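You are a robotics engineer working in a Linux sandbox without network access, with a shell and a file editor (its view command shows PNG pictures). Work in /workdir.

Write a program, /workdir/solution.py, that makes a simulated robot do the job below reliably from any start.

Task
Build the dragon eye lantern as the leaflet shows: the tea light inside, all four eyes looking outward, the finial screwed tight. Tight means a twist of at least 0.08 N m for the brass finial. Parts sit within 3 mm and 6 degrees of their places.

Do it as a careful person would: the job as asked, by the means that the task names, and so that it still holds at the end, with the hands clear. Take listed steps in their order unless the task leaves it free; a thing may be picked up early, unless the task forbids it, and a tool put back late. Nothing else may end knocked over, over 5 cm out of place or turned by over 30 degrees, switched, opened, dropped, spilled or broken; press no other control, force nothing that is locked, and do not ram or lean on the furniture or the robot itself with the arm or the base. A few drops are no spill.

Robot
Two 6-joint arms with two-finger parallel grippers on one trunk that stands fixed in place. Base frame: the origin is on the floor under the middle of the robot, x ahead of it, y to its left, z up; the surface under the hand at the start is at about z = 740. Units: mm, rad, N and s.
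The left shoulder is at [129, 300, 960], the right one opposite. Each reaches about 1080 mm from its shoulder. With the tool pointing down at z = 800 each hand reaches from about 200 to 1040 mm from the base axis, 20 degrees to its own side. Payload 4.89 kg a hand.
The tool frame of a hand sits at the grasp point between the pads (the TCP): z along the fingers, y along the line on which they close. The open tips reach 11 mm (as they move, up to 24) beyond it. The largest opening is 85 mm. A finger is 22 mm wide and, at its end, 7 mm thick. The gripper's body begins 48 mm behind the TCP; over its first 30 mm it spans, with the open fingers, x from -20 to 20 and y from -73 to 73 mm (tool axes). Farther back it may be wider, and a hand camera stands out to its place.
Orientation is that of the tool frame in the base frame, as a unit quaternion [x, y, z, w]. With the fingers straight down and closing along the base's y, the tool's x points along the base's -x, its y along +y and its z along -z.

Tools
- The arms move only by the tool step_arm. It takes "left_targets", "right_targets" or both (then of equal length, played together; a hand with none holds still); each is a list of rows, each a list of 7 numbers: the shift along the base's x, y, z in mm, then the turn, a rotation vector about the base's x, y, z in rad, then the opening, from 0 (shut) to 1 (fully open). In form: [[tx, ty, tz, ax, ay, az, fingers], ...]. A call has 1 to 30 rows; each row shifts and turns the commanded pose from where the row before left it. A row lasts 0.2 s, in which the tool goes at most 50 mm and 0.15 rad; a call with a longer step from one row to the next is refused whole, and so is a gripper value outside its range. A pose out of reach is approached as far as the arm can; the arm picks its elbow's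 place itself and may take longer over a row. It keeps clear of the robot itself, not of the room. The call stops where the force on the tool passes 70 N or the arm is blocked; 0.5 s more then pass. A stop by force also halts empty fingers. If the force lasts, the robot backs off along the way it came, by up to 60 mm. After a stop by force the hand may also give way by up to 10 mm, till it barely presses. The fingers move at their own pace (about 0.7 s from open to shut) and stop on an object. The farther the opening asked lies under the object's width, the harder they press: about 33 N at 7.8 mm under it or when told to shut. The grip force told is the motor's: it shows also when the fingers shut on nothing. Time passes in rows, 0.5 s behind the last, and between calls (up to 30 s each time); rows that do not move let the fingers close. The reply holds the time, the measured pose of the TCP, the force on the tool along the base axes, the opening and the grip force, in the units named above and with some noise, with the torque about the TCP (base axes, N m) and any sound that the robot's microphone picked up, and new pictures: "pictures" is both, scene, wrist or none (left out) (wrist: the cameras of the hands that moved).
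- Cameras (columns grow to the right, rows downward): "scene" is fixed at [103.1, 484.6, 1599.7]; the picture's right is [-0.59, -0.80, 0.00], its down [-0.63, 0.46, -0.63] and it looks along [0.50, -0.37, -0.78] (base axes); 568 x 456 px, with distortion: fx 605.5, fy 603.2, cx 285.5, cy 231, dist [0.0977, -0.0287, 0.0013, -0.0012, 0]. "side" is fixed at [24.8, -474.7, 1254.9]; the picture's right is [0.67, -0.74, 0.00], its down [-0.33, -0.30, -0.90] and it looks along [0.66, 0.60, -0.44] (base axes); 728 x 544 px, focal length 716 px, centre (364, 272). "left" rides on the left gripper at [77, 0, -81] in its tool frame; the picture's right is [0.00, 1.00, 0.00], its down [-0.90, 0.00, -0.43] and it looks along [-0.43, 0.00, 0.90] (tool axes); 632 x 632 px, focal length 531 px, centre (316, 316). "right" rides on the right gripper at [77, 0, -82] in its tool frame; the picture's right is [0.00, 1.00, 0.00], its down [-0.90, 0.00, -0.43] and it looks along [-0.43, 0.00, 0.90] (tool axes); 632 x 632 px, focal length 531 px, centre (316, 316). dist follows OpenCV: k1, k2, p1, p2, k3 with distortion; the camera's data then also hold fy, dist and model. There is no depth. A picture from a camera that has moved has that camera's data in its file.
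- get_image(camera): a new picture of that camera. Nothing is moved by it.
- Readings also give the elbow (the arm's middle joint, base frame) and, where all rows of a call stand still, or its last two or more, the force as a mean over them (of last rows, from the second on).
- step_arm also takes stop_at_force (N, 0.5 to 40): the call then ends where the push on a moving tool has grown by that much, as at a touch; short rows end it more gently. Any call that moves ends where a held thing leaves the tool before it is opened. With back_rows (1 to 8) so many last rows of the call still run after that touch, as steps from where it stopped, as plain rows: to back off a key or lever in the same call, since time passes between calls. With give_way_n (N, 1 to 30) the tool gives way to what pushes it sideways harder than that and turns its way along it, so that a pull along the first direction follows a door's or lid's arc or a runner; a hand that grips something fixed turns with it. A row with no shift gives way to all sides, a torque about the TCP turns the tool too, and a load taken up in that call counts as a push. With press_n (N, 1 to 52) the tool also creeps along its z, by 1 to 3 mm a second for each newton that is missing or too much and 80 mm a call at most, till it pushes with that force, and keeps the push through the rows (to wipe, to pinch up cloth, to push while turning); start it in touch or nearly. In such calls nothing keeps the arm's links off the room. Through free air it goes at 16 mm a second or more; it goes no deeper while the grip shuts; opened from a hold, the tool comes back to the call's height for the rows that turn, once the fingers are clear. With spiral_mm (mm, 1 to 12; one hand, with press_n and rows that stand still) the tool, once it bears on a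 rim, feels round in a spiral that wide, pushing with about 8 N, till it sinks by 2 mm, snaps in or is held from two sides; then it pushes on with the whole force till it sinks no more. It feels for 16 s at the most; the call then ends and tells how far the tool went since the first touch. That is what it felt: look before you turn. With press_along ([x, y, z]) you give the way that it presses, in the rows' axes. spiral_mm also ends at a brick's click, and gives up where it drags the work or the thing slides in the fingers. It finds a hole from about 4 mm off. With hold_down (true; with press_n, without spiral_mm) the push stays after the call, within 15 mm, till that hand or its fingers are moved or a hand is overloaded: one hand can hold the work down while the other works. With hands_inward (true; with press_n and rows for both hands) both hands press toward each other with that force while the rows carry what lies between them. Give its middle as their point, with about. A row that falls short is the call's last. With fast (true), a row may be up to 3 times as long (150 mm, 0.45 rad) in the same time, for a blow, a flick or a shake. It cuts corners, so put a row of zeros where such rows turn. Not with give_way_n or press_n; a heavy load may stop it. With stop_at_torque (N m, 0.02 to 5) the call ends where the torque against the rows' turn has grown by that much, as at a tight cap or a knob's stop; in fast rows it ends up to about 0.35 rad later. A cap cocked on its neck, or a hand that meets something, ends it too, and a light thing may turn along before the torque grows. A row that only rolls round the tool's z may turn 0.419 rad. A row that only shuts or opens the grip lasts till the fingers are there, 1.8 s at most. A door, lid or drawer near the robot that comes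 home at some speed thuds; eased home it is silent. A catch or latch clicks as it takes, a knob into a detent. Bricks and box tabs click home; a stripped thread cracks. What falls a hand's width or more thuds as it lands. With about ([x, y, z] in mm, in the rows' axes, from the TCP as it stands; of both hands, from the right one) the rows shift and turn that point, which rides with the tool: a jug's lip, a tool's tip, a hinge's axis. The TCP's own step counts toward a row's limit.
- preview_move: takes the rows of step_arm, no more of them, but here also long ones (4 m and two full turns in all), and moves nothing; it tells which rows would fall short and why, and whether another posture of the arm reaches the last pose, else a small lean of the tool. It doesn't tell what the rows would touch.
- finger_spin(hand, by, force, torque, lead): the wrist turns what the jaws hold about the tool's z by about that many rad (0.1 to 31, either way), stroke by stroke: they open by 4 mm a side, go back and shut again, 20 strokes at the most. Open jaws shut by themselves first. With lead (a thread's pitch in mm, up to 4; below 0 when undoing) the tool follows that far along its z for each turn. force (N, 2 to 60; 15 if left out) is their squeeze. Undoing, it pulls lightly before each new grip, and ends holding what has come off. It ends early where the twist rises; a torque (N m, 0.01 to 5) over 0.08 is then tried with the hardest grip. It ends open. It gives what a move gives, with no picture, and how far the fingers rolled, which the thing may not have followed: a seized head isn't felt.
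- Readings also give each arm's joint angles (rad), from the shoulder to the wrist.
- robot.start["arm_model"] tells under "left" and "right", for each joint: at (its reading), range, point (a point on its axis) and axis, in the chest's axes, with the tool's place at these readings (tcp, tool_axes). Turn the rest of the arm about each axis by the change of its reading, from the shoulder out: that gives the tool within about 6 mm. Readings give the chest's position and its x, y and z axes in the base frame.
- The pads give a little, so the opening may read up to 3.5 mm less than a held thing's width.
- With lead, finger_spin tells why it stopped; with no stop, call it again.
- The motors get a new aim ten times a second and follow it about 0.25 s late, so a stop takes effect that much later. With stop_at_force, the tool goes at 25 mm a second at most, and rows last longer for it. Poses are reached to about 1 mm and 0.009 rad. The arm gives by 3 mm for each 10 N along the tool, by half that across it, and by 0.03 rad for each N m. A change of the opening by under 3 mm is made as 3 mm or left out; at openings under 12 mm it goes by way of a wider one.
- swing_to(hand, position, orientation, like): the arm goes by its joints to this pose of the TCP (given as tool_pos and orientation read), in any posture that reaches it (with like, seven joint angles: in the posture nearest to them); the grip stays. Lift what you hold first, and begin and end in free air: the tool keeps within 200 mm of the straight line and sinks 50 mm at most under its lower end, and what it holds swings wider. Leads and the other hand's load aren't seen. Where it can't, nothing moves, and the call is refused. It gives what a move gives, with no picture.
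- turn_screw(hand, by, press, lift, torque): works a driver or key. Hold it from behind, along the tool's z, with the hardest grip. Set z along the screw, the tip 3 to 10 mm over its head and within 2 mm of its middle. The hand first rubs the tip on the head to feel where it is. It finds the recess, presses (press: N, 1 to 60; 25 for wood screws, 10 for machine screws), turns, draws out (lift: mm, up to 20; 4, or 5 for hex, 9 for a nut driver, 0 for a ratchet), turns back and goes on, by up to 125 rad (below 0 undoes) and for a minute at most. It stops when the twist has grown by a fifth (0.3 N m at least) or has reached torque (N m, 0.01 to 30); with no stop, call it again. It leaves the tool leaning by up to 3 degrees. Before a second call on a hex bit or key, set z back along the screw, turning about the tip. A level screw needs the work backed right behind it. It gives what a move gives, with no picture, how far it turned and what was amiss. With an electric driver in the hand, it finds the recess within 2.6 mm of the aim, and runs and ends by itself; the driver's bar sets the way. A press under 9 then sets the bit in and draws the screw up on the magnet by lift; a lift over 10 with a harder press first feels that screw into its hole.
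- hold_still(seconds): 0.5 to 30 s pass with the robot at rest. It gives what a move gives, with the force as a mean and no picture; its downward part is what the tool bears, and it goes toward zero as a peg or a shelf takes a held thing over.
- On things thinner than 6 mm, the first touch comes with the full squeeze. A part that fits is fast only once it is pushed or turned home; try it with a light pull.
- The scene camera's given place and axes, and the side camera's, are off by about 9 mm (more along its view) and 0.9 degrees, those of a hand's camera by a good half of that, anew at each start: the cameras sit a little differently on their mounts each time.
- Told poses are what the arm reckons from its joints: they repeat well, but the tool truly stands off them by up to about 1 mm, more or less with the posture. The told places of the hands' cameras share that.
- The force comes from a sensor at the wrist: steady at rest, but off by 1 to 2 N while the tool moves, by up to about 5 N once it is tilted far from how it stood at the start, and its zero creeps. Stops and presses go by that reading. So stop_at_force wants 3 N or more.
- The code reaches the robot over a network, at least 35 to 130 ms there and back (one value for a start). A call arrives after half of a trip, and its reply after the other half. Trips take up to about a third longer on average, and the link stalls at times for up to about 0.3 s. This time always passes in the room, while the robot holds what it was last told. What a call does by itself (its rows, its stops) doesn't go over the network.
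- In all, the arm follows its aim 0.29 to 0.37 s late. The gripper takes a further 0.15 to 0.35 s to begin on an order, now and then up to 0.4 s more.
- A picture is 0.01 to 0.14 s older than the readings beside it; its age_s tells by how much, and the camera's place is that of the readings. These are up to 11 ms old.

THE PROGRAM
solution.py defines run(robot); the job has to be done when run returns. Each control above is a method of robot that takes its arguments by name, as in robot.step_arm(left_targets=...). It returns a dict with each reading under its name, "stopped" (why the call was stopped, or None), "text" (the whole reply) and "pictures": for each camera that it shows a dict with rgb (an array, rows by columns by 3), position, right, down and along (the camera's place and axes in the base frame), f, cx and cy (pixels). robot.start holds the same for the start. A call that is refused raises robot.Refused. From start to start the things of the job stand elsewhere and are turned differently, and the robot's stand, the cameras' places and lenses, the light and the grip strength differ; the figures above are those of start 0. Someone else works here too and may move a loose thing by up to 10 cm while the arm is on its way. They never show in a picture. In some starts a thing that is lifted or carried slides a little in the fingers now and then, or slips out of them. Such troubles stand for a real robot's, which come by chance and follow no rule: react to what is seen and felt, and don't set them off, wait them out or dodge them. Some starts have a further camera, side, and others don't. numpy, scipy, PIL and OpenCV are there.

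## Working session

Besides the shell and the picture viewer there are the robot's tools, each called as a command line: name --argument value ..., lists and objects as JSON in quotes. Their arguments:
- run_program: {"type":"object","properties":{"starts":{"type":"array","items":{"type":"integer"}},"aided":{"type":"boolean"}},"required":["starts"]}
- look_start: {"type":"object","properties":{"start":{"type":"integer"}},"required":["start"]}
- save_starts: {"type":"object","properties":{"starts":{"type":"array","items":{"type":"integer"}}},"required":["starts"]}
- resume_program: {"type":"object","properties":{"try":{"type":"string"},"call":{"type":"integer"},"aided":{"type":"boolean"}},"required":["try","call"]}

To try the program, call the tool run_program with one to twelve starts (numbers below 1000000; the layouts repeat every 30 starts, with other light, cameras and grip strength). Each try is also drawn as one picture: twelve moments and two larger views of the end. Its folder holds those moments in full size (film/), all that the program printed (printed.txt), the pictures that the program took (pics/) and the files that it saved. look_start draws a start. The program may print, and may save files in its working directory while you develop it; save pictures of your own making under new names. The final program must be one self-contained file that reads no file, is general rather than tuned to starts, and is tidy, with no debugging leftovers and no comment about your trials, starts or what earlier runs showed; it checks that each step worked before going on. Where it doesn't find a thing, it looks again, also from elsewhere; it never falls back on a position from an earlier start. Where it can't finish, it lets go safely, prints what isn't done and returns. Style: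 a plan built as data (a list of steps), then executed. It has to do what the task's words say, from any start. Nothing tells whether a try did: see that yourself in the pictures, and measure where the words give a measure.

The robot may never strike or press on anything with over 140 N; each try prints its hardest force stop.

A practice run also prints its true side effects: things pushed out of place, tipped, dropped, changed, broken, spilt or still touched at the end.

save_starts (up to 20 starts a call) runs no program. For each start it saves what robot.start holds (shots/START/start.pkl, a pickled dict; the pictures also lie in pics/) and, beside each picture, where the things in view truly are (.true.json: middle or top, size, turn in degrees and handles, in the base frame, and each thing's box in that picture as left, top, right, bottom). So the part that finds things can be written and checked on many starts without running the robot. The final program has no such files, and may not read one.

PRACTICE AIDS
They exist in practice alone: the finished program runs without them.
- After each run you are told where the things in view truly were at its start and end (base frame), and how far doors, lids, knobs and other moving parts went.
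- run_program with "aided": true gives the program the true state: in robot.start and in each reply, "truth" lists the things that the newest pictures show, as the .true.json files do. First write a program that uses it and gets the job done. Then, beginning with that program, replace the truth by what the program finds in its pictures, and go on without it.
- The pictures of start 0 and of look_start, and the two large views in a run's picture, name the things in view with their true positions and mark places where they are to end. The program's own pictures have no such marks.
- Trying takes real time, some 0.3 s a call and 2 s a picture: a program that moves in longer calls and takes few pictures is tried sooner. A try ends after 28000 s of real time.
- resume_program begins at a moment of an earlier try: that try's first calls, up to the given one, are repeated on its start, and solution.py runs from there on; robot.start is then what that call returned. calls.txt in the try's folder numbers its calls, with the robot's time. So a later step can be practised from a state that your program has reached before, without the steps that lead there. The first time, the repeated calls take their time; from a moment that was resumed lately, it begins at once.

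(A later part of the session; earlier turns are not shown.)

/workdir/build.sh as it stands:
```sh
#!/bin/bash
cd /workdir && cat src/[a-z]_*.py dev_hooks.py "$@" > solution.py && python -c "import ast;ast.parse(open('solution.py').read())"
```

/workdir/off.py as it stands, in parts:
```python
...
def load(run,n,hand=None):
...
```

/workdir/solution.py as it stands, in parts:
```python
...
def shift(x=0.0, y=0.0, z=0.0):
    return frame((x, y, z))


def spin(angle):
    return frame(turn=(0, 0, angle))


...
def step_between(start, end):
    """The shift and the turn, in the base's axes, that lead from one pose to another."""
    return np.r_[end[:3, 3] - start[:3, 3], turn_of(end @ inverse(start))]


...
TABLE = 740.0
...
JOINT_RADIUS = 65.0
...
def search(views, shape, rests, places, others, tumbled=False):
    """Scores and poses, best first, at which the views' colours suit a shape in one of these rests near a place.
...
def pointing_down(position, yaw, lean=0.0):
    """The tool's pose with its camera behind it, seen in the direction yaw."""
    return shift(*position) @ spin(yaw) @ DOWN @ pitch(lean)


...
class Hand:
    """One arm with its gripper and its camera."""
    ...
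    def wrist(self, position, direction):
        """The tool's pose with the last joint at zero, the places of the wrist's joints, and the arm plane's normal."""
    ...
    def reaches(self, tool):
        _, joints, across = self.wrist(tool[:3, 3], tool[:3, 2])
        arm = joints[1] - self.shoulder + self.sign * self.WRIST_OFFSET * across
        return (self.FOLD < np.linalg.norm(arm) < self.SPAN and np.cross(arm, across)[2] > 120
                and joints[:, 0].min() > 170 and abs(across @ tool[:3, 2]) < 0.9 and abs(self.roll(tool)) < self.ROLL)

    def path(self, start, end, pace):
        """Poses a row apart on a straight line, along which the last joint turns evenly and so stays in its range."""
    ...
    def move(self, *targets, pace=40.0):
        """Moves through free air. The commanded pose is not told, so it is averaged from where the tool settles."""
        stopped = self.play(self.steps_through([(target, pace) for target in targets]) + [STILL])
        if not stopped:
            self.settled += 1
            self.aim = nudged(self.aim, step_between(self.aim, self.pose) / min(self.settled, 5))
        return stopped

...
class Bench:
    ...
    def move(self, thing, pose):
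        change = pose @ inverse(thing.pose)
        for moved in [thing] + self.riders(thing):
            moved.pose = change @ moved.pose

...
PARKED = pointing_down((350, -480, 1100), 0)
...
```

```bash
cd /workdir && cat dev_hooks.py && cat ed.py && cat src/b_parts.py
```

```text
# ---- development hooks
import pickle,time as _time,traceback
np.set_printoptions(precision=2,suppress=True,linewidth=200)
_n=[0];_calls=[0];_B=[None];_log=open('log.txt','w')
def wrap(angle, period=2 * np.pi):
    return (angle + period / 2) % period - period / 2


def log(*a): print(*a,file=_log,flush=True)
def pp(T): return f'{T[:3,3]} rot {np.degrees(turn_of(T))}'
def _state(b):
    th=b.bench.things
    return dict(things=[(t.kind.name,t.pose.copy(),th.index(t.host) if t.host else None,t.seat,t.lost) for t in th],load=th.index(b.load) if b.load else None,held=b.held,width=b.width,err=b.hand.mount_error,grey=b.hand.grey,mount=b.hand.mount,aim=b.hand.aim,grip=b.hand.grip,clutter=b.bench.clutter.copy(),calls=_calls[0],wall=b.bench.wall)
_read=Hand.read
def _dev_read(s,reply):
    s.reply=reply;s.force=np.array(reply[s.side+'_wrist_force']);return _read(s,reply)
Hand.read=_dev_read
class _Robot:
    def __init__(s,r): s._r=r;s.start=r.start;s.Refused=r.Refused
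    def __getattr__(s,k):
        def f(**a):
            _calls[0]+=1;return getattr(s._r,k)(**a)
        return f
def _dev_look(self):
    rep=self.robot.get_image(camera=self.side);pic=rep['pictures'][self.side]
    v=View(self,pic);d=dict(pic);d['png']=cv2.imencode('.png',np.asarray(d.pop('rgb')))[1]
    d.update(w=self.opening,side=self.side,mount=self.mount,err=self.mount_error,grey=self.grey,truth=rep.get('truth'),state=_state(_B[0]))
    v.n=_n[0];pickle.dump(d,open(f'v_{_n[0]:03d}_.pkl','wb'));_n[0]+=1
    log(f'  look {v.n} call {_calls[0]} t={self.reply.get("time")} at {pp(v.tool@DOWN)}')
    return v
Hand.look=_dev_look
def _wrap(cls,name,before=None,after=None):
    f=getattr(cls,name)
    def g(s,*a,**k):
        x=before(s,*a,**k) if before else None
        r=f(s,*a,**k)
        if after: after(s,r,x,*a,**k)
        return r
    setattr(cls,name,g)
def _fs(f): return f'n{f.samples} e{f.edges:.2f} t{f.telling:.2f} c{f.colours:.2f}'+('' if f.good else ' BAD' if f.seen else ' unseen')
_last=[None];_bf=best_fit
def best_fit(*a,**k):
    _last[0]=_bf(*a,**k);return _last[0]
def _d(a,b):
    s=step_between(a,b);return f'{s[:3]} {np.degrees(s[3:])}'
def st(h,tag=''):
    r=h.reply
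    log(f"  {tag} call {_calls[0]} t={r.get('time')} p={h.pose[:3,3]} F={h.force} M={h.moment} w={h.opening} gf={r.get(h.side+'_gripper_force')} stop={r['stopped'] and r['stopped'].split('; the comm')[0].replace('stopped in ','').replace('(left hand)','').replace('the force on the tool changed by as much as was asked','touch')}",[l for l in r['text'].split('\n') if not l.startswith(('left','right','chest','time','stopped','stops'))])
_wrap(Bench,'fit',lambda s,t,v:t.host.pose@t.seat if t.host else t.pose.copy(),lambda s,r,x,t,v:log(f'    fit {t.kind.name} {_fs(r)} {_d(x,r.pose)}'))
_wrap(Bench,'candidates',None,lambda s,r,x,t,*a,**k:log(f'    candidates {t.kind.name}',[f'{c:.2f} {p[:3,3].round()} {np.degrees(lean_of(p)):.0f}' for c,p in r[:4]]))
_wrap(Bench,'spot',None,lambda s,r,x,t,*a,**k:log(f'    spot {t.kind.name} {r} {_fs(_last[0]) if _last[0] else None} {pp(t.pose)}'))
_wrap(Builder,'sight_load',lambda s,v:v.tool@s.held,lambda s,r,x,v:log(f'    load {_fs(_last[0])} {_d(x,s.load.pose)} held {pp(s.held@DOWN)}'))
_wrap(Hand,'feel',lambda s,legs,f:legs[-1][0][2,3],lambda s,r,x,legs,f:st(s,f'feel {f}N to {x:.1f}') if r or legs[0][1]<4 else None)
_wrap(Hand,'set_grip',None,lambda s,r,x,w:st(s,f'grip {w}'))
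_wrap(Hand,'move',None,lambda s,r,x,*t,**k:st(s,f'MOVE off {_d(t[-1],s.pose)}') if r or np.abs(step_between(t[-1],s.pose)[:3]).max()>2 else None)
_wrap(Builder,'pick',lambda s,p,g:log(f'PICK {p.kind.name} {pp(p.pose)} grip {pp(g.tool@DOWN)}'))
_wrap(Builder,'put',lambda s,*a:log('PUT'))
_wrap(Hand,'spin_on',None,lambda s,r,x,*a:st(s,'spin'))
_wrap(Hand,'twist',None,lambda s,r,x,a:print(f' tw {r:.3f}@{np.degrees(yaw_of(s.pose@DOWN)):.1f}',end='',file=_log))
_wrap(Bench,'spot_seated',None,lambda s,r,x,t,*a:log(f'    seated {t.kind.name} {r} {t.host and t.host.kind.name}'))
_wrap(Builder,'set_down',lambda s,*a:log('SET DOWN'))
_wrap(Builder,'find',lambda s,t:log('FIND',t.kind.name))
_wrap(Builder,'get_bearings',None,lambda s,r,x:log('mount',pp(s.hand.mount_error),'wall',s.bench.wall))
_wrap(Hand,'home_in',None,lambda s,r,x,t,p:log(f'    home {apply(s.pose,p)-apply(t,p)} {_d(t,s.pose)}'))
def _mark(s,*a):
    log(f'== call {_calls[0]} t={s.hand.reply.get("time")} cpu={_time.process_time():.0f}');pickle.dump(_state(s),open(f's_{_calls[0]:04d}.pkl','wb'))
_wrap(Builder,'advance',_mark)
Trouble.__init__=lambda s,m:(Exception.__init__(s,m),log('TROUBLE',m,_fs(_last[0]) if _last[0] else ''))[0]
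def restore(robot,path):
    S=pickle.load(open(path,'rb'));b=Builder.__new__(Builder);b.robot=_Robot(robot);_B[0]=b;_calls[0]=S['calls']
    h=b.hand=Hand.__new__(Hand);h.robot,h.side,h.sign=b.robot,'left',1;h.pose=S['aim'];h.reply={};h.shoulder=np.array([60.,420,960])
    h.mount,h.mount_error,h.grey,h.aim,h.grip,h.settled=S['mount'],S['err'],S['grey'],S['aim'],S['grip'],3
    b.oriented=True;b.source=[];b.twist=None;b.bench=Bench();K={k.name:k for k in globals().values() if isinstance(k,Kind)}
    th=b.bench.things=[Thing(K[n],p,None,seat) for n,p,_,seat,_ in S['things']]
    for t,(n,p,host,seat,lost) in zip(th,S['things']):
        t.host=None if host is None else th[host];t.lost=lost
        for step in PLAN+RETURNS:
            for s in step.seats:
                if seat is not None and t.kind is step.part and np.allclose(s,seat): t.seat=s
    b.bench.clutter=S['clutter'];b.bench.wall=S.get('wall',665);b.base=[t for t in th if t.kind is BASE][0];b.leaflet=th[0]
    b.load=None if S['load'] is None else th[S['load']];b.held,b.width=S['held'],S['width']
    h.play([STILL]);return b
def run(robot):
    robot=_Robot(robot);Hand(robot,'right').move(PARKED);b=_B[0]=Builder(robot)
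    try: b.build()
    except Exception: print(traceback.format_exc()[-200:]);log(traceback.format_exc())
    judge(robot)
def judge(robot):
    T=[]
    for cam in ('scene','side','left'):
        try: T+=robot.get_image(camera=cam).get('truth') or []
        except robot.Refused: pass
    T={(t['name'],*t['centre']):t for t in T}.values();B=[t for t in T if t['name']=='lantern base']
    if not B: return
    B=frame([*B[0]['centre'][:2],740],[0,0,np.radians(B[0]['yaw'])]);out=[]
    for name,k in (('electric tea light',0),('grooved post',1),('eye pane',2),('lantern roof',3),('brass finial',4)):
        for t in T:
            if t['name']==name:
                P=frame(t['centre'],[0,0,np.radians(t['yaw'])]);mid=PLAN[k].part.shape.middle
                d,a=min((np.linalg.norm(apply(B@s,mid)-P[:3,3]),np.degrees(wrap(yaw_of(inverse(B@s)@P),[1e-6,QUARTER,2*np.pi,QUARTER,1e-6][k]))) for s in PLAN[k].seats)
                out.append(f"{name[-5:].strip()} {d:.1f}/{a:.0f}/{t['tilt']}")
    log('JUDGE',', '.join(out),f'cpu={_time.process_time():.0f}')
def sub(f,a,b,n=1):
    f='/workdir/'+f;s=open(f).read();assert s.count(a)>=1,(f,a);assert n==0 or s.count(a)==1,('many',a);open(f,'w').write(s.replace(a,b))


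# ---------------------------------------------------------------- the kit (mm; z = 0 is a part's foot)

TABLE = 740.0
TABLE_FRONT = 300.0
FULL_OPENING = 85.0
JOINT_RADIUS = 65.0
PITCH = 42.0
FLOOR = 12.0
SILL = 28.0
BOARD = 12.0
SLOT_DEPTH = 14.0
POST_LENGTH = 100.0
PANE_HEIGHT = 82.8
SKIRT = 8.0
NECK = 53.6
STUD = 65.0
THREAD = 1.0

UPRIGHT = (0,)
ROUND = [spin(k * np.pi / 12) for k in range(24)]
SQUARE = ROUND[::6]
POST_SLOTS = [shift(y=48 * (k - 1.5), z=BOARD) for k in range(4)]
PANE_LEAN = 0.052
PANE_SLOTS = [shift(y=50 * (k - 1.5), z=BOARD) @ tilt(PANE_LEAN) for k in range(4)]


def base_shape():
    corner = np.array([PITCH, PITCH, 0])
    edges = four_ways(loop(square(11.85, SILL) + corner)) + four_ways(loop(square(9.45, SILL) + corner))
    for y in (PITCH - 7.9, PITCH + 7.9):
        edges += four_ways([[-29, y, SILL - 0.3], [29, y, SILL - 0.3]])
    edges += [rim(23.1, 16)] + four_ways([[-58, 60.8, 9], [58, 60.8, 9]])
    plate = grid((-60.8, 60.8), (-60.8, 60.8), (0, 9))
    sockets = four_ways(grid((-11.85, 11.85), (-11.85, 11.85), (0, SILL)) + corner)
    sills = four_ways(grid((-PITCH, PITCH), (PITCH - 7.9, PITCH + 7.9), (0, SILL - 0.3)))
    return Shape(painted(DARK, plate, *sockets) + painted(BROWN, *sills), edges)


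def light_shape():
    body, flame = np.r_[circle(19, 0), circle(19, 22)], np.r_[circle(3, 22, 8), circle(4.4, 31, 8), [[0, 0, 43]]]
    return Shape(painted(WHITE, body) + painted(GOLD, flame), [rim(19, 22), rim(19, 0)], [(19, 0, 19, 22)])


def post_shape():
    """A square core with a bar at each corner, chamfered at both ends."""
    bar = [square(half, z) + [5.12, 5.12, 0] for half, z in ((2, 0), (2.85, 1.7), (2.85, 98.3), (2, POST_LENGTH))]
    edges = [[[x, y, 1.7], [x, y, 98.3]] for x, y in ((7.97, 7.97), (7.97, 2.27), (2.27, 7.97))]
    edges += [[level[0], level[k]] for level in bar for k in (1, 3)]
    edges += [[[4, -2.2, z], [4, 2.2, z]] for z in (0, POST_LENGTH)]
    core = grid((-4, 4), (-4, 4), (0, POST_LENGTH))
    return Shape(painted(BROWN, *four_ways(np.concatenate(bar)), core), four_ways(edges))


def eye_ring(half_width, half_height, depth):
    return circle(1, 0, 16)[:, [0, 2, 1]] * [half_width, 0, half_height] + [0, -depth, PANE_HEIGHT / 2]


def pane_shape():
    """A plate with tapered ends; its eye looks along -y."""
    levels = [square(35.85, 0, 1.0), square(37.3, 3, 1.96),
              square(37.3, PANE_HEIGHT - 3, 1.96), square(35.85, PANE_HEIGHT, 1.0)]
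    edges = [np.stack(pair, 1) for pair in zip(levels, levels[1:])]
    edges += [loop(levels[0]), loop(levels[1])[1::2], loop(levels[2])[1::2], loop(levels[3])]
    eye = np.r_[eye_ring(28, 17.5, 2), eye_ring(26, 15, 6.5)]
    return Shape(painted(GREEN, np.concatenate(levels)) + painted(GOLD, eye), edges)


def roof_shape():
    eave, crown = square(57.1, 10.8), square(12.3, 35.5)
    solids = (painted(DARK, np.r_[square(56, 0), square(57.1, SKIRT), eave, crown])
              + painted(BROWN, np.r_[circle(11.9, 35), circle(11.9, NECK)])
              + painted(GOLD, np.r_[circle(3, NECK, 8), circle(3, STUD, 8)]))
    cones = [(11.9, 35.5, 11.9, NECK), (3, 54, 3, 64)]
    return Shape(solids, [loop(eave), np.stack([eave, crown], 1), rim(11.9, NECK)], cones)


def finial_shape():
    solids = painted(GOLD, np.r_[circle(13.4, 4.8), circle(13.4, 12.5), circle(2.85, 24)],
                     np.r_[circle(8.7, 0), circle(8.7, 4.8)], np.r_[circle(2.85, 24, 8), circle(0.9, 30.8, 8)])
    cones = [(8.7, 0, 8.7, 4.8), (13.5, 4.8, 13.5, 13), (13.3, 13, 2.85, 24), (2.85, 24, 0.9, 30.8)]
    return Shape(solids, [rim(3.2, 0, 12), rim(8.7, 0), rim(13.5, 4.8), rim(13.6, 13)], cones)


def holder_shape(half_width, half_length, blocks):
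    """A board with blocks on it, each given by its middle and its half sides."""
    tops = [square(a, BOARD + SLOT_DEPTH, b) + [x, y, 0] for x, y, a, b in blocks]
    tops.append(square(half_width, 10.5, half_length))
    return Shape(painted(WOOD, *(np.r_[top, top * [1, 1, 0]] for top in tops)), [loop(top) for top in tops])


def leaflet_shape():
    """A sheet on a stand, known by its lowest drawings; it faces -y and its lower edge is the x axis."""
    slope = tilt(1.05)
    sheet = apply(slope, grid((-212, 212), (0, 297), (0,)))
    drawings = [(DARK, (107, 199), (17, 109)), (DARK, (18, 84), (76, 98)), (GREEN, (22, 80), (45, 72)),
                (BROWN, (20, 84), (26, 42)), (DARK, (-172, -130), (72, 92)), (GREEN, (-175, -130), (35, 64))]
    lines = [[[x, 7, 0], [x, 272, 0]] for x in (-202, -101, 0, 102)] + [[[-212, y, 0], [212, y, 0]] for y in (-2, 139)]
    lines = np.r_[lines, loop(square(46, 0) + [153, 63, 0])] + [0, 0, 0.5]
    return Shape([(colour, apply(slope, grid(x, y, (0, 0.5)))) for colour, x, y in drawings]
                 + painted(BARE, np.r_[sheet, sheet * [1, 1, 0]]), [apply(slope, lines)])


def tip_reach(opening):
    """How far the finger tips stand beyond the TCP."""
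    return 24.5 - 13.5 * (opening / FULL_OPENING) ** 3


@functools.lru_cache(None)
def hand_shape(opening, fingers_only=False):
    tip, inner = tip_reach(opening), opening / 2
    finger = [grid((-11, 11), (inner, inner + 7), (tip - 38, tip)),
              grid((-7.5, 7.5), (inner + 6, inner + 13.5), (tip - 38, tip - 4.5)),
              np.r_[grid((-20, 20), (inner + 1, inner + 34), (tip - 41,)),
                    grid((-20, 20), (10, 65 + opening / 7.5), (-68, -95))]]
    fingers = finger + [solid * [1, -1, 1] for solid in finger]
    body = [grid((-20, 20), (-25, 25), (-48, -80)), np.r_[circle(41, -76, 12), circle(41, -230, 12)],
            grid((-56, 100), (-17, 17), (-120, -80))]
    return Shape(painted(DARK, *(fingers if fingers_only else fingers + body)))


@dataclass
class Grip:
    """The tool's pose in a part's frame, and whether the part can be fitted when held so."""
    tool: np.ndarray
    width: float
    cost: float
    fits: bool


def grips(height, depth, width, leans, yaws=(0,), cost=0.0, fits=True):
    """Grips round a point on a part's axis, with the tips up to depth beyond it."""
    def tool(yaw, lean):
        beyond = depth * (1 - 0.6 * abs(np.sin(lean)))
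        return shift(z=height) @ spin(yaw) @ DOWN @ pitch(lean) @ shift(z=beyond - tip_reach(width))

    return [Grip(tool(yaw, lean), width, cost + 8 * abs(lean), fits)
            for lean in sorted({sign * lean for lean in leans for sign in (1, -1)}) for yaw in yaws]


@dataclass(eq=False)
class Kind:
    """A kind of thing.

    likes: the turns that leave it looking the same; tilts: the ways it can lie; leans: the ways it can rest against
    something; slots: where it carries parts.
    """
    name: str
    shape: Shape
    likes: list
    grips: list = ()
    tilts: tuple = UPRIGHT
    leans: tuple = ()
    squeeze: float = 9.0
    carries: "Kind" = None
    slots: list = ()

    @functools.cache
    def rests(self, tilts):
        """The distinct poses in which it touches the table with these tilts, with its middle over the origin."""
        poses = []
        for angle, turn in itertools.product(tilts, ROUND):
            pose = turn @ tilt(angle)
            pose = shift(*-apply(pose, self.shape.middle)[:2], TABLE - lowest(self.shape, pose)) @ pose
            if not any(np.allclose((pose @ like)[:3, :3], known[:3, :3], atol=1e-3)
                       for like in self.likes for known in poses):
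                poses.append(pose)
        return poses


PROPPED = (0, 0.55, -0.55, 1.1, -1.1)
LEANS = (0.3, 0.55, 0.78, 0.96)
ANY_LEAN = (*LEANS, 1.25, QUARTER, 1.9)
ACROSS_POST = [grip for height in (50, 70, 88) for depth in (14, 6)
               for grip in grips(height, depth, 16, (QUARTER,), cost=(height - depth) / 20, fits=False)]
BASE = Kind("base", base_shape(), SQUARE)
LIGHT = Kind("tea light", light_shape(), ROUND, grips(11, 5, 38, (0,)) + grips(16, 4, 38, (0,), cost=3)
             + grips(11, 9, 38, ANY_LEAN, fits=False), (0, QUARTER, 2.3), squeeze=4.5)
POST = Kind("post", post_shape(), SQUARE + [shift(z=POST_LENGTH) @ DOWN @ like for like in SQUARE],
            grips(78, 14, 16, (0, *LEANS)) + ACROSS_POST, (0, QUARTER), PROPPED)
PANE = Kind("pane", pane_shape(), [np.eye(4), shift(z=PANE_HEIGHT) @ DOWN],
            grips(72, 8, 4, (0, 0.3), (0, np.pi)) + grips(66, 14, 74.6, LEANS[1:], (QUARTER, -QUARTER), cost=4)
            + grips(PANE_HEIGHT / 2, 14, 74.6, (QUARTER,), (QUARTER, -QUARTER), fits=False),
            (QUARTER, -QUARTER), PROPPED)
ROOF = Kind("roof", roof_shape(), SQUARE, grips(44.5, 7.5, 24, (0,)) + grips(44.5, 7.5, 24, (0,), (0.52, 1.05), cost=2)
            + grips(45, 7.5, 24, LEANS[:1], (0, 0.52, 1.05), cost=3)
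            + grips(45, 7.5, 24, LEANS[1:2], (0, 0.52, 1.05), fits=False), leans=(0.55,))
FINIAL = Kind("finial", finial_shape(), ROUND, grips(9, 7, 27, (0,)) + grips(9, 7, 27, ANY_LEAN, fits=False),
              (0, QUARTER, 2.17))
POST_HOLDER = Kind("post holder", holder_shape(23, 95, [(0, slot[1, 3], 12.05, 12.05) for slot in POST_SLOTS]),
                   SQUARE[::2], carries=POST, slots=POST_SLOTS)
PANE_HOLDER = Kind("pane holder", holder_shape(46.1, 100, [(x, slot[1, 3] + y, 7.7, 2.15) for slot in PANE_SLOTS
                                                           for x in (-28.1, 28.1) for y in (-5.25, 5.25)]),
                   SQUARE[:1], carries=PANE, slots=PANE_SLOTS)
LEAFLET = Kind("leaflet", leaflet_shape(), SQUARE[:1])


class Thing:
    """One thing on the table. A part in a holder or in the base has that as its host, and a seat in its frame."""

    def __init__(self, kind, pose, host=None, seat=None):
        self.kind, self.shape, self.pose, self.host, self.seat = kind, kind.shape, pose, host, seat
        self.lost, self.vain_searches = False, 0

    @property
    def middle(self):
        return apply(self.pose, self.shape.middle)

    @property
    def off_seat(self):
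        return (self.pose - self.host.pose @ self.seat)[:3, 3]

    @property
    def astray(self):
        """Whether a post hangs askew in its socket, or a pane or the roof is stuck above or beside its seat."""
        if self.host and self.kind is POST:
            return lean_of(self.pose) > 0.12
        return bool(self.host) and self.kind in (PANE, ROOF) and np.linalg.norm(self.off_seat) > 4
```

```bash
cd /workdir && ./build.sh && echo built
```

```text
built
```

run_program --starts '[96]' --aided true

```text
start 96: the program ran to its end; ended at 925 s after 448 calls; force stops 0; side effects: none; picture: runs/047_start96/film.png
truly, at the start (base frame, mm): lantern base middle [554.0, 112.0, 754.0], turned 159.0 degrees; electric tea light middle [482.0, -193.0, 761.0], turned -114.0 degrees; grooved post middle [511.0, -45.0, 802.0], turned -85.0 degrees; eye pane middle [500.0, 279.0, 793.0], turned -67.0 degrees; grooved post middle [559.0, -40.0, 802.0], turned -85.0 degrees; eye pane middle [545.0, 299.0, 793.0], turned -67.0 degrees; grooved post middle [607.0, -36.0, 802.0], turned -85.0 degrees; eye pane middle [591.0, 319.0, 793.0], turned -67.0 degrees; grooved post middle [655.0, -31.0, 802.0], turned -85.0 degrees; eye pane middle [637.0, 339.0, 793.0], turned -67.0 degrees; lantern roof middle [621.0, -169.0, 772.0], turned 176.0 degrees; brass finial middle [498.0, 436.0, 755.0], turned 103.0 degrees; post holder middle [583.0, -38.0, 753.0], turned -85.0 degrees; spacer pillar middle [580.0, -365.0, 776.0], turned -90.0 degrees; nylon bush middle [528.0, -356.0, 761.0], turned -90.0 degrees; pane holder middle [574.0, 312.0, 753.0], turned -67.0 degrees
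truly, at the end (base frame, mm): lantern base middle [554.0, 112.0, 754.0], turned 159.0 degrees; grooved post middle [578.0, 57.0, 802.0], turned -111.0 degrees; eye pane middle [538.0, 69.0, 809.0], turned -21.0 degrees; grooved post middle [500.0, 87.0, 802.0], turned -111.0 degrees; grooved post middle [608.0, 136.0, 802.0], turned -111.0 degrees; eye pane middle [511.0, 128.0, 809.0], turned 69.0 degrees; grooved post middle [530.0, 166.0, 802.0], turned -111.0 degrees; eye pane middle [597.0, 95.0, 809.0], turned 69.0 degrees; lantern roof middle [554.0, 112.0, 876.0], turned 159.0 degrees; brass finial middle [554.0, 112.0, 914.0], turned 62.0 degrees; post holder middle [583.0, -38.0, 753.0], turned -85.0 degrees; leaflet middle [826.0, 90.0, 873.0], turned -95.0 degrees; pane holder middle [574.0, 312.0, 753.0], turned -67.0 degrees; thick washer middle [528.0, -494.0, 759.0], turned -90.0 degrees; thick washer middle [528.0, -448.0, 759.0], turned -90.0 degrees; nylon bush middle [528.0, -402.0, 761.0], turned -90.0 degrees
Trouble: the pane slipped out of the fingers.
The lantern is built; the finial took a twist of 0.18 N m.
```

```bash
cd /workdir && cp solution_046.py solution.py && ls -d runs/047* && grep -n "TROUBLE\|PICK\|MOVE\|feel 6\|JUDGE" runs/047_start96/log.txt | cut -c1-420
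```

```text
runs/047_start96
42:PICK tea light [ 481.69 -194.32  739.98] rot [ 0.    0.   17.99] grip [ 0.    0.   29.29] rot [0. 0. 0.]
66:PICK post [510.47 -46.69 752.08] rot [  0.18   0.51 -85.25] grip [ 0.    0.   88.41] rot [0. 0. 0.]
89:PICK post [558.02 -42.33 752.02] rot [  0.12   0.38 -85.26] grip [ 0.    0.   88.41] rot [0. 0. 0.]
112:PICK post [604.71 -36.61 752.03] rot [  0.7    1.01 -85.39] grip [ 0.    0.   88.41] rot [0. 0. 0.]
135:PICK post [652.26 -32.99 752.06] rot [ -0.12  -0.09 -85.66] grip [ 0.    0.   88.41] rot [0. 0. 0.]
158:PICK pane [505.31 279.88 751.94] rot [  3.2   -1.23 -67.3 ] grip [ 0.   0.  88.5] rot [0. 0. 0.]
189:PICK pane [551.47 300.44 751.67] rot [  2.98  -2.31 -67.28] grip [ 0.   0.  88.5] rot [  0.   0. 180.]
220:PICK pane [596.88 320.55 750.96] rot [  2.68  -2.2  -67.63] grip [ 0.   0.  88.5] rot [0. 0. 0.]
225:  MOVE off [-0.03 -0.1  -0.44] [ 0.16 -0.11  0.05] call 202 t=405.8 p=[592.4 318.5 955.8] F=[ 0.2  0.  -0.1] M=[0.01 0.03 0.03] w=0.0 gf=23.3 stop=row 4 : the held thing left the tool []
226:TROUBLE the pane slipped out of the fingers n179 e0.86 t0.85 c0.88
238:PICK pane [582.51 240.58 747.07] rot [83.25 23.69 17.82] grip [ 0.    6.76 70.73] rot [-42.89  42.89  82.39]
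270:PICK pane [643.58 340.03 751.05] rot [  2.6   -1.89 -67.45] grip [ 0.   0.  88.5] rot [0. 0. 0.]
301:PICK roof [ 620.5  -168.96  740.  ] rot [ 0.    0.   85.78] grip [ 0.   0.  61.2] rot [0. 0. 0.]
337:PICK finial [499.01 435.29 740.  ] rot [0.   0.   3.44] grip [ 0.    0.   26.07] rot [0. 0. 0.]
391:JUDGE light 0.5/0/0, post 0.8/-0/0, post 0.9/0/0, post 0.3/-0/0, post 0.3/0/0, pane 1.7/0/0, pane 1.4/0/0, pane 1.7/-180/180, pane 2.1/0/0, roof 0.5/0/0, inial 1.0/-0/0 cpu=170
```

```bash
cd /workdir && ls runs/046_start96/pics | sed -n 1,200p | tr '\n' ' ' | cut -c1-1500; echo; cat > x_reach.py <<'E'


def run(robot):
    s=robot.start
    print({k:s[k] for k in s if k.startswith('left') and 'pic' not in k})
    g=s['left_opening']/85
    r=robot.preview_move(left_targets=[[0,0,-4,0,0,0,g]]*16)
    print(r['text'][:900])
    r=robot.step_arm(left_targets=[[0,0,-4,0,0,0,g]]*10,stop_at_force=6)
    print(r['text'][:1500])
E
cat src/[a-z]_*.py x_reach.py > solution.py
```

```text
000_left.json 000_left.png 000_right.json 000_right.png 000_scene.json 000_scene.png 000_side.json 000_side.png 004_left.json 004_left.png 006_left.json 006_left.png 009_left.json 009_left.png 011_left.json 011_left.png 014_left.json 014_left.png 016_left.json 016_left.png 019_left.json 019_left.png 021_left.json 021_left.png 024_left.json 024_left.png 027_left.json 027_left.png 030_left.json 030_left.png 033_left.json 033_left.png 037_left.json 037_left.png 046_left.json 046_left.png 048_left.json 048_left.png 052_left.json 052_left.png 064_left.json 064_left.png 067_left.json 067_left.png 079_left.json 079_left.png 081_left.json 081_left.png 084_left.json 084_left.png 087_left.json 087_left.png 090_left.json 090_left.png 096_left.json 096_left.png 100_left.json 100_left.png 105_left.json 105_left.png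 109_left.json 109_left.png 115_left.json 115_left.png 118_left.json 118_left.png 124_left.json 124_left.png 127_left.json 127_left.png 133_left.json 133_left.png 136_left.json 136_left.png 144_left.json 144_left.png 146_left.json 146_left.png 150_left.json 150_left.png 161_left.json 161_left.png 163_left.json 163_left.png 171_left.json 171_left.png 173_left.json 173_left.png 176_left.json 176_left.png 183_left.json 183_left.png 186_left.json 186_left.png 189_left.json 189_left.png 200_left.json 200_left.png 202_left.json 202_left.png 210_left.json 210_left.png 212_left.json 212_left.png 215_left.json 215_left.png 222_left.json 222_left.png 225_left.json 225_left.png 228_left.js
```

resume_program --try "046_start96" --call 72

```text
start 96: the program ran to its end; ended at 194 s after 2 calls; force stops 0; side effects: none; picture: runs/048_start96/film.png
truly, at the start (base frame, mm): lantern base middle [554.0, 112.0, 754.0], turned 159.0 degrees; electric tea light middle [482.0, -193.0, 761.0], turned -114.0 degrees; grooved post middle [511.0, -45.0, 802.0], turned -85.0 degrees; eye pane middle [500.0, 279.0, 793.0], turned -67.0 degrees; grooved post middle [559.0, -40.0, 802.0], turned -85.0 degrees; eye pane middle [545.0, 299.0, 793.0], turned -67.0 degrees; grooved post middle [607.0, -36.0, 802.0], turned -85.0 degrees; eye pane middle [591.0, 319.0, 793.0], turned -67.0 degrees; grooved post middle [655.0, -31.0, 802.0], turned -85.0 degrees; eye pane middle [637.0, 339.0, 793.0], turned -67.0 degrees; lantern roof middle [621.0, -169.0, 772.0], turned 176.0 degrees; brass finial middle [498.0, 436.0, 755.0], turned 103.0 degrees; post holder middle [583.0, -38.0, 753.0], turned -85.0 degrees; spacer pillar middle [580.0, -365.0, 776.0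], turned -90.0 degrees; nylon bush middle [528.0, -356.0, 761.0], turned -90.0 degrees; pane holder middle [574.0, 312.0, 753.0], turned -67.0 degrees
truly, at the end (base frame, mm): lantern base middle [554.0, 112.0, 754.0], turned 159.0 degrees; electric tea light middle [553.0, 111.0, 773.0], turned -42.0 degrees; grooved post middle [464.0, -52.0, 763.0], turned -82.0 degrees; eye pane middle [500.0, 279.0, 793.0], turned -67.0 degrees; grooved post middle [559.0, -40.0, 802.0], turned -85.0 degrees; eye pane middle [545.0, 299.0, 793.0], turned -67.0 degrees; grooved post middle [607.0, -36.0, 802.0], turned -85.0 degrees; eye pane middle [591.0, 319.0, 793.0], turned -67.0 degrees; grooved post middle [655.0, -31.0, 802.0], turned -85.0 degrees; eye pane middle [637.0, 339.0, 793.0], turned -67.0 degrees; lantern roof middle [621.0, -169.0, 772.0], turned 176.0 degrees; brass finial middle [498.0, 436.0, 755.0], turned 103.0 degrees; post holder middle [583.0, -38.0, 753.0], turned -85.0 degrees; nylon bush middle [528.0, -356.0, 761.0], turned -90.0 degrees; spacer pillar middle [580.0, -365.0, 776.0], turned -90.0 degrees; nylon bush middle [528.0, -402.0, 761.0], turned -90.0 degrees
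{'left_tool_pos': [424.8, -57.4, 835.1], 'left_orientation': [-0.066, 0.871, -0.013, 0.486], 'left_wrist_force': [-0.4, -0.5, 2.0], 'left_moment': [-0.1, 0.17, 0.0], 'left_opening': 31.6, 'left_gripper_force': 0.0, 'left_joint angles': [0.99, 0.752, 0.0, 2.058, 3.494, 2.393, 0.834], 'left_elbow': [213.1, 173.2, 1270.0], "left joints allow a turn about the tool's z of": [3.84, -2.094]}
left hand would fall short: row 12, 13, 14, 15, 16 (row 12: the arm would meet the robot's body; short by 4.0 mm and 0.0 rad; no clear posture reaches the last pose from here; it does with the tool turned by [-0.122, 0.157, -0.175] rad about the base axes)
time: 193.6
left_tool_pos: [424.9, -57.3, 795.6]
left_orientation: [-0.066, 0.871, -0.013, 0.486]
left_wrist_force: [-0.2, -0.7, 3.1]
left_moment: [-0.09, 0.32, 0.03]
left_opening: 31.6
left_gripper_force: 0.1
left_joint angles: [0.991, 0.853, 0.0, 2.037, 3.573, 2.395, 0.834]
left_elbow: [230.1, 148.0, 1240.1]
right_tool_pos: [349.5, -479.5, 1099.9]
right_orientation: [0.001, 1.0, -0.001, 0.0]
right_wrist_force: [-0.4, 1.1, -0.1]
right_moment: [-0.17, -0.05, 0.01]
right_opening: 85.2
right_gripper_force: 0.0
right_joint angles: [-0.672, -0.567, 0.0, 2.079, 1.513, 1.573, -0.67]
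right_elbow: [-114.1, -272.0, 1317.8]
left joints allow a turn about the tool's z of: [3.84, -2.094]
chest position: [0.1, -0.1, 959.9]
chest axes: [[1.0, 0.0, 0.0], [0.0, 1.0, 0.0], [0.0, 0.0, 1.0]]
```

```bash
cd /workdir && cp solution_046.py solution.py; ls -dt runs/* | head -3; cat $(ls -dt runs/* | head -1)/printed.txt
```

```text
runs/048_start96
runs/047_start96
runs/046_start96
{'left_tool_pos': [424.8, -57.4, 835.1], 'left_orientation': [-0.066, 0.871, -0.013, 0.486], 'left_wrist_force': [-0.4, -0.5, 2.0], 'left_moment': [-0.1, 0.17, 0.0], 'left_opening': 31.6, 'left_gripper_force': 0.0, 'left_joint angles': [0.99, 0.752, 0.0, 2.058, 3.494, 2.393, 0.834], 'left_elbow': [213.1, 173.2, 1270.0], "left joints allow a turn about the tool's z of": [3.84, -2.094]}
left hand would fall short: row 12, 13, 14, 15, 16 (row 12: the arm would meet the robot's body; short by 4.0 mm and 0.0 rad; no clear posture reaches the last pose from here; it does with the tool turned by [-0.122, 0.157, -0.175] rad about the base axes)
time: 193.6
left_tool_pos: [424.9, -57.3, 795.6]
left_orientation: [-0.066, 0.871, -0.013, 0.486]
left_wrist_force: [-0.2, -0.7, 3.1]
left_moment: [-0.09, 0.32, 0.03]
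left_opening: 31.6
left_gripper_force: 0.1
left_joint angles: [0.991, 0.853, 0.0, 2.037, 3.573, 2.395, 0.834]
left_elbow: [230.1, 148.0, 1240.1]
right_tool_pos: [349.5, -479.5, 1099.9]
right_orientation: [0.001, 1.0, -0.001, 0.0]
right_wrist_force: [-0.4, 1.1, -0.1]
right_moment: [-0.17, -0.05, 0.01]
right_opening: 85.2
right_gripper_force: 0.0
right_joint angles: [-0.672, -0.567, 0.0, 2.079, 1.513, 1.573, -0.67]
right_elbow: [-114.1, -272.0, 1317.8]
left joints allow a turn about the tool's z of: [3.84, -2.094]
chest position: [0.1, -0.1, 959.9]
chest axes: [[1.0, 0.0, 0.0], [0.0, 1.0, 0.0], [0.0, 0.0, 1.0]]
```

```bash
cd /workdir && cat > x_reach.py <<'E'


def run(robot):
    import pickle
    Hand(robot,'right').move(PARKED)
    h=Hand(robot,'left');h.move(pointing_down((500,200,1000),0))
    rng=np.random.default_rng(1);out=[]
    while len(out)<700:
        near=len(out)<500
        p=(rng.uniform(330,560),rng.uniform(-350,560),rng.uniform(748,830)) if near else (rng.uniform(400,900),rng.uniform(-450,560),rng.uniform(748,830))
        lean=rng.choice([0,.3,.55,.78,.96,1.04])*rng.choice([1,-1])
        T=pointing_down(p,rng.uniform(-np.pi,np.pi),lean)@spin(rng.choice([0,0,rng.uniform(-.7,.7)]))
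        if T[2,2]>-.5 or abs(T[2,1])>.75 or not all(h.reaches(shift(z=z)@T) for z in (0,130)): continue
        J=h.wrist(T[:3,3],T[:3,2])[1]
        if J[:,2].min()-JOINT_RADIUS<TABLE+1: continue
        if near and J[:,0].min()>290: continue
        P=h.path(h.aim,shift(z=130)@T,60);P=[P[i] for i in np.unique(np.linspace(0,len(P)-1,min(len(P),20)).astype(int))]
        P+=[shift(z=z)@T for z in (100,70,40,20,0)]
        rows=[[*map(float,step_between(a,b)),.4] for a,b in zip(P,P[1:])]
        try: t=robot.preview_move(left_targets=rows)['text']
        except robot.Refused as e: t='REFUSED '+str(e)
        out.append((T,J,len(rows),t,P))
    pickle.dump((out,h.shoulder),open('reach.pkl','wb'))
    print(sum('short' in o[3] and 'would fall' in o[3] for o in out),len(out))
E
cat src/[a-z]_*.py x_reach.py > solution.py
```

```text
(no output)
```

run_program --starts '[96]' --aided true

```text
start 96: the program ran to its end; ended at 98 s after 702 calls; force stops 0; side effects: none; picture: runs/049_start96/film.png
truly, at the start (base frame, mm): lantern base middle [554.0, 112.0, 754.0], turned 159.0 degrees; electric tea light middle [482.0, -193.0, 761.0], turned -114.0 degrees; grooved post middle [511.0, -45.0, 802.0], turned -85.0 degrees; eye pane middle [500.0, 279.0, 793.0], turned -67.0 degrees; grooved post middle [559.0, -40.0, 802.0], turned -85.0 degrees; eye pane middle [545.0, 299.0, 793.0], turned -67.0 degrees; grooved post middle [607.0, -36.0, 802.0], turned -85.0 degrees; eye pane middle [591.0, 319.0, 793.0], turned -67.0 degrees; grooved post middle [655.0, -31.0, 802.0], turned -85.0 degrees; eye pane middle [637.0, 339.0, 793.0], turned -67.0 degrees; lantern roof middle [621.0, -169.0, 772.0], turned 176.0 degrees; brass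 finial middle [498.0, 436.0, 755.0], turned 103.0 degrees; post holder middle [583.0, -38.0, 753.0], turned -85.0 degrees; spacer pillar middle [580.0, -365.0, 776.0], turned -90.0 degrees; nylon bush middle [528.0, -356.0, 761.0], turned -90.0 degrees; pane holder middle [574.0, 312.0, 753.0], turned -67.0 degrees
truly, at the end (base frame, mm): lantern base middle [554.0, 112.0, 754.0], turned 159.0 degrees; electric tea light middle [482.0, -193.0, 761.0], turned -114.0 degrees; grooved post middle [511.0, -45.0, 802.0], turned -85.0 degrees; eye pane middle [500.0, 279.0, 793.0], turned -67.0 degrees; grooved post middle [559.0, -40.0, 802.0], turned -85.0 degrees; eye pane middle [545.0, 299.0, 793.0], turned -67.0 degrees; grooved post middle [607.0, -36.0, 802.0], turned -85.0 degrees; eye pane middle [591.0, 319.0, 793.0], turned -67.0 degrees; grooved post middle [655.0, -31.0, 802.0], turned -85.0 degrees; eye pane middle [637.0, 339.0, 793.0], turned -67.0 degrees; lantern roof middle [621.0, -169.0, 772.0], turned 176.0 degrees; brass finial middle [498.0, 436.0, 755.0], turned 103.0 degrees; pane holder middle [574.0, 312.0, 753.0], turned -67.0 degrees; post holder middle [583.0, -38.0, 753.0], turned -85.0 degrees; leaflet middle [826.0, 90.0, 873.0], turned -95.0 degrees; thick washer middle [528.0, -494.0, 759.0], turned -90.0 degrees
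52 700
```

```bash
cd /workdir && cp solution_046.py solution.py; python - <<'E'
import pickle,re,collections,numpy as np,glob
np.set_printoptions(precision=0,suppress=True,linewidth=200)
out,sh=pickle.load(open(sorted(glob.glob('runs/*/reach.pkl'))[-1],'rb'));print(sh)
C=collections.Counter()
for T,J,n,t,P in out:
    m=re.search(r'\(row (\d+): ([^;]*);',t)
    last=bool(m) and re.search(r'\b%d \('%n,t) is not None
    C[(m.group(2) if m else t[:60],last)]+=1
for k,v in C.items(): print(v,k)
E
```

```text
[ 60. 420. 960.]
648 ('every row is in reach', False)
20 ("the arm would meet the robot's body", True)
26 ('the arm would meet the other arm', True)
1 ('the arm would meet the other arm', False)
5 ("the arm would meet the robot's body", False)
```

```bash
cd /workdir && python - <<'E'
import pickle,re,collections,numpy as np,glob
import matplotlib; matplotlib.use('Agg')
E
python - <<'E'
import pickle,re,collections,numpy as np,glob
np.set_printoptions(precision=0,suppress=True,linewidth=200)
out,sh=pickle.load(open(sorted(glob.glob('/workdir/runs/*/reach.pkl'))[-1],'rb'))
rows=[]
for T,J,n,t,P in out:
    m=re.search(r'short: row ([\d, ]+) \(row (\d+): ([^;]*);',t)
    if m:
        r=[int(x) for x in m.group(1).split(',')]
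        print(m.group(3)[19:30],f'{r[0]-n}..{r[-1]-n}','tcp',T[:3,3],'J',J[0],J[1],J[2])
ok=np.array([J for T,J,n,t,P in out if t.startswith('every')])
i=np.argsort(np.hypot(ok[:,:,0],ok[:,:,1]*.5).min(1))[:25]
print('ok closest');
for k in i: print(ok[k,0],ok[k,1],ok[k,2])
E
```

```text
the robot's -1..0 tcp [424. 150. 750.] J [232. 103. 889.] [173. 152. 824.] [254. 249. 824.]
the robot's -1..0 tcp [ 430. -101.  776.] J [229. -44. 899.] [194.   4. 819.] [297.  79. 819.]
the robot's -1..0 tcp [537. 550. 775.] J [328. 559. 898.] [285. 500. 829.] [183. 575. 829.]
the other a -5..0 tcp [ 463. -273.  786.] J [ 271. -356.  908.] [ 229. -265.  903.] [ 345. -212.  903.]
the other a -5..-3 tcp [ 482. -302.  796.] J [ 336. -390.  968.] [ 289. -301.  974.] [ 402. -242.  974.]
the robot's -1..0 tcp [412.  67. 761.] J [223. 125. 900.] [175. 162. 820.] [253. 262. 820.]
the robot's -5..0 tcp [ 412. -158.  802.] J [ 213. -219.  924.] [ 171. -131.  900.] [286. -77. 900.]
the other a -4..0 tcp [ 423. -269.  818.] J [ 245. -357.  957.] [ 206. -265.  965.] [ 323. -215.  965.]
the other a -1..0 tcp [ 343. -270.  815.] J [ 250. -412.  987.] [ 217. -332. 1036.] [ 335. -284. 1036.]
the robot's -1..0 tcp [441. 101. 773.] J [232.  94. 896.] [185. 135. 817.] [268. 231. 817.]
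the other a -2..0 tcp [ 341. -333.  795.] J [ 254. -424. 1001.] [ 218. -335. 1026.] [ 336. -287. 1026.]
the other a -5..0 tcp [ 352. -330.  811.] J [ 305. -384. 1042.] [ 261. -295. 1054.] [ 375. -239. 1054.]
the robot's 0..0 tcp [543. 455. 761.] J [356. 546. 883.] [295. 479. 840.] [201. 565. 840.]
the robot's 0..0 tcp [446.  -5. 757.] J [248.  -9. 896.] [200.  48. 829.] [297. 130. 829.]
the robot's -1..0 tcp [460. 156. 769.] J [251. 161. 892.] [203. 188. 808.] [264. 299. 808.]
the robot's 0..0 tcp [436. -95. 796.] J [231. -54. 919.] [195.  -3. 841.] [299.  71. 841.]
the robot's -5..-5 tcp [448. 215. 767.] J [311.  57. 890.] [233. 118. 880.] [310. 218. 880.]
the other a -4..0 tcp [ 477. -312.  765.] J [ 294. -389.  904.] [ 252. -299.  898.] [ 367. -244.  898.]
the other a -4..0 tcp [ 384. -302.  755.] J [ 258. -314.  961.] [ 216. -226.  941.] [ 331. -172.  941.]
the other a -5..0 tcp [ 385. -312.  776.] J [ 216. -328.  948.] [ 180. -239.  921.] [ 298. -191.  921.]
the robot's 0..0 tcp [403. 366. 771.] J [276. 200. 893.] [192. 230. 847.] [235. 349. 847.]
the other a -3..0 tcp [ 454. -249.  758.] J [ 290. -361.  897.] [ 247. -273.  918.] [ 362. -218.  918.]
the robot's -1..0 tcp [528. 478. 761.] J [332. 551. 884.] [278. 481. 838.] [178. 559. 838.]
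the other a -1..0 tcp [ 426. -210.  753.] J [ 284. -305.  925.] [ 239. -217.  936.] [ 352. -158.  936.]
the other a -5..0 tcp [ 453. -194.  766.] J [ 254. -257.  888.] [ 210. -171.  862.] [ 323. -114.  862.]
the other a -5..0 tcp [ 429. -312.  779.] J [ 255. -407.  918.] [ 217. -315.  933.] [ 335. -267.  933.]
the robot's -1..0 tcp [ 384. -244.  754.] J [ 223. -129.  893.] [193. -76. 813.] [302. -12. 813.]
the other a 0..0 tcp [ 417. -310.  766.] J [ 302. -363.  972.] [ 257. -273.  970.] [ 370. -216.  970.]
the robot's -5..-5 tcp [417. 256. 750.] J [293.  88. 873.] [212. 146. 870.] [286. 249. 870.]
the robot's -5..-5 tcp [411. 301. 819.] J [297. 126. 942.] [211. 176. 933.] [275. 286. 933.]
the other a 0..0 tcp [ 411. -194.  812.] J [ 265. -280.  984.] [ 220. -191.  990.] [ 333. -134.  990.]
the other a -5..0 tcp [ 423. -224.  774.] J [ 215. -210.  896.] [ 181. -141.  832.] [296. -86. 832.]
the robot's 0..0 tcp [405. -32. 797.] J [220.  65. 919.] [184. 103. 834.] [274. 192. 834.]
the robot's -1..0 tcp [464. 211. 750.] J [267. 188. 889.] [209. 212. 811.] [258. 329. 811.]
the other a -1..0 tcp [ 368. -160.  792.] J [ 278. -336.  931.] [ 245. -268.  996.] [ 359. -213.  996.]
the robot's 0..0 tcp [384.  53. 771.] J [267. 214. 910.] [205. 233. 834.] [243. 355. 834.]
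the other a 0..0 tcp [ 364. -274.  825.] J [ 237. -267. 1032.] [ 196. -180. 1003.] [ 311. -126. 1003.]
the other a -3..0 tcp [ 372. -341.  748.] J [ 256. -291.  955.] [ 216. -209.  912.] [ 331. -154.  912.]
the other a -4..0 tcp [ 370. -165.  774.] J [ 255. -339.  896.] [ 224. -272.  964.] [ 340. -220.  964.]
the other a -3..0 tcp [ 342. -320.  775.] J [ 233. -256.  981.] [ 194. -175.  936.] [ 309. -121.  936.]
the robot's -5..-5 tcp [482. 132. 775.] J [322.  -2. 898.] [250.  64. 876.] [336. 158. 876.]
the robot's -4..0 tcp [432. -50. 755.] J [ 251. -154.  878.] [199. -69. 874.] [308.  -3. 874.]
the other a -4..0 tcp [ 411. -277.  798.] J [ 254. -397.  936.] [ 218. -310.  971.] [ 335. -262.  971.]
the other a -5..0 tcp [ 402. -148.  790.] J [ 225. -237.  929.] [ 182. -146.  931.] [296. -92. 931.]
the robot's 0..0 tcp [443. -36. 783.] J [235. -52. 905.] [191.   9. 838.] [294.  83. 838.]
the robot's -5..-2 tcp [506. 162. 777.] J [348.  27. 900.] [273.  85. 867.] [351. 185. 867.]
the robot's 0..0 tcp [ 347. -188.  773.] J [242. -20. 912.] [206.  25. 830.] [304. 105. 830.]
the other a -3..0 tcp [ 465. -205.  780.] J [ 288. -315.  902.] [ 243. -227.  917.] [ 356. -169.  917.]
the other a -3..0 tcp [ 401. -317.  808.] J [ 261. -414.  980.] [ 224. -323. 1000.] [ 341. -275. 1000.]
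the robot's 0..0 tcp [336.  -7. 769.] J [274. 193. 892.] [210. 217. 819.] [256. 336. 819.]
the other a -6..0 tcp [ 491. -396.  769.] J [ 366. -417.  975.] [ 319. -331.  956.] [ 430. -270.  956.]
the other a -5..0 tcp [ 432. -342.  814.] J [ 242. -285.  953.] [ 212. -220.  884.] [ 327. -166.  884.]
ok closest
[ 225. -117.  993.] [175. -32. 975.] [284.  33. 975.]
[231. -47. 929.] [184.  18. 870.] [287.  93. 870.]
[233. -15. 924.] [186.  45. 859.] [285. 124. 859.]
[242. -97. 999.] [189. -18. 967.] [295.  52. 967.]
[ 251.  -33. 1025.] [192.  41. 994.] [291. 120. 994.]
[254. -55. 896.] [193.  25. 899.] [294. 102. 899.]
[ 230. -115.  935.] [192. -53. 866.] [300.  13. 866.]
[ 234. -152.  989.] [191. -78. 936.] [302. -15. 936.]
[242. 105. 946.] [181. 154. 884.] [259. 254. 884.]
[ 263.   32. 1020.] [ 192.  101. 1004.] [ 281.  192. 1004.]
[259. -43. 902.] [200.  31. 870.] [299. 111. 870.]
[ 263.   73. 1010.] [189. 136. 988.] [271. 233. 988.]
[266. -34. 963.] [202.  43. 968.] [299. 124. 968.]
[239. 173. 982.] [174. 207. 915.] [234. 319. 915.]
[251.  56. 939.] [197. 108. 873.] [283. 200. 873.]
[ 268.  -31. 1034.] [ 204.   45. 1024.] [ 300.  127. 1024.]
[ 254. -161.  956.] [202. -76. 969.] [311. -11. 969.]
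[266. 107. 911.] [190. 162. 946.] [264. 265. 946.]
[ 245. -188.  969.] [ 201. -108.  928.] [312. -46. 928.]
[ 246. -175.  961.] [ 204. -101.  909.] [314. -37. 909.]
[ 241. -186.  901.] [ 202. -115.  842.] [314. -54. 842.]
[ 264. -132. 1020.] [ 210.  -50. 1040.] [ 316.   20. 1040.]
[ 271.  -77. 1036.] [ 212.    0. 1061.] [ 313.   78. 1061.]
[265. 117. 964.] [195. 165. 910.] [267. 270. 910.]
[253. 135. 929.] [194. 173. 858.] [263. 280. 858.]Traceback (most recent call last):
  File "<stdin>", line 2, in <module>
ModuleNotFoundError: No module named 'matplotlib'
```

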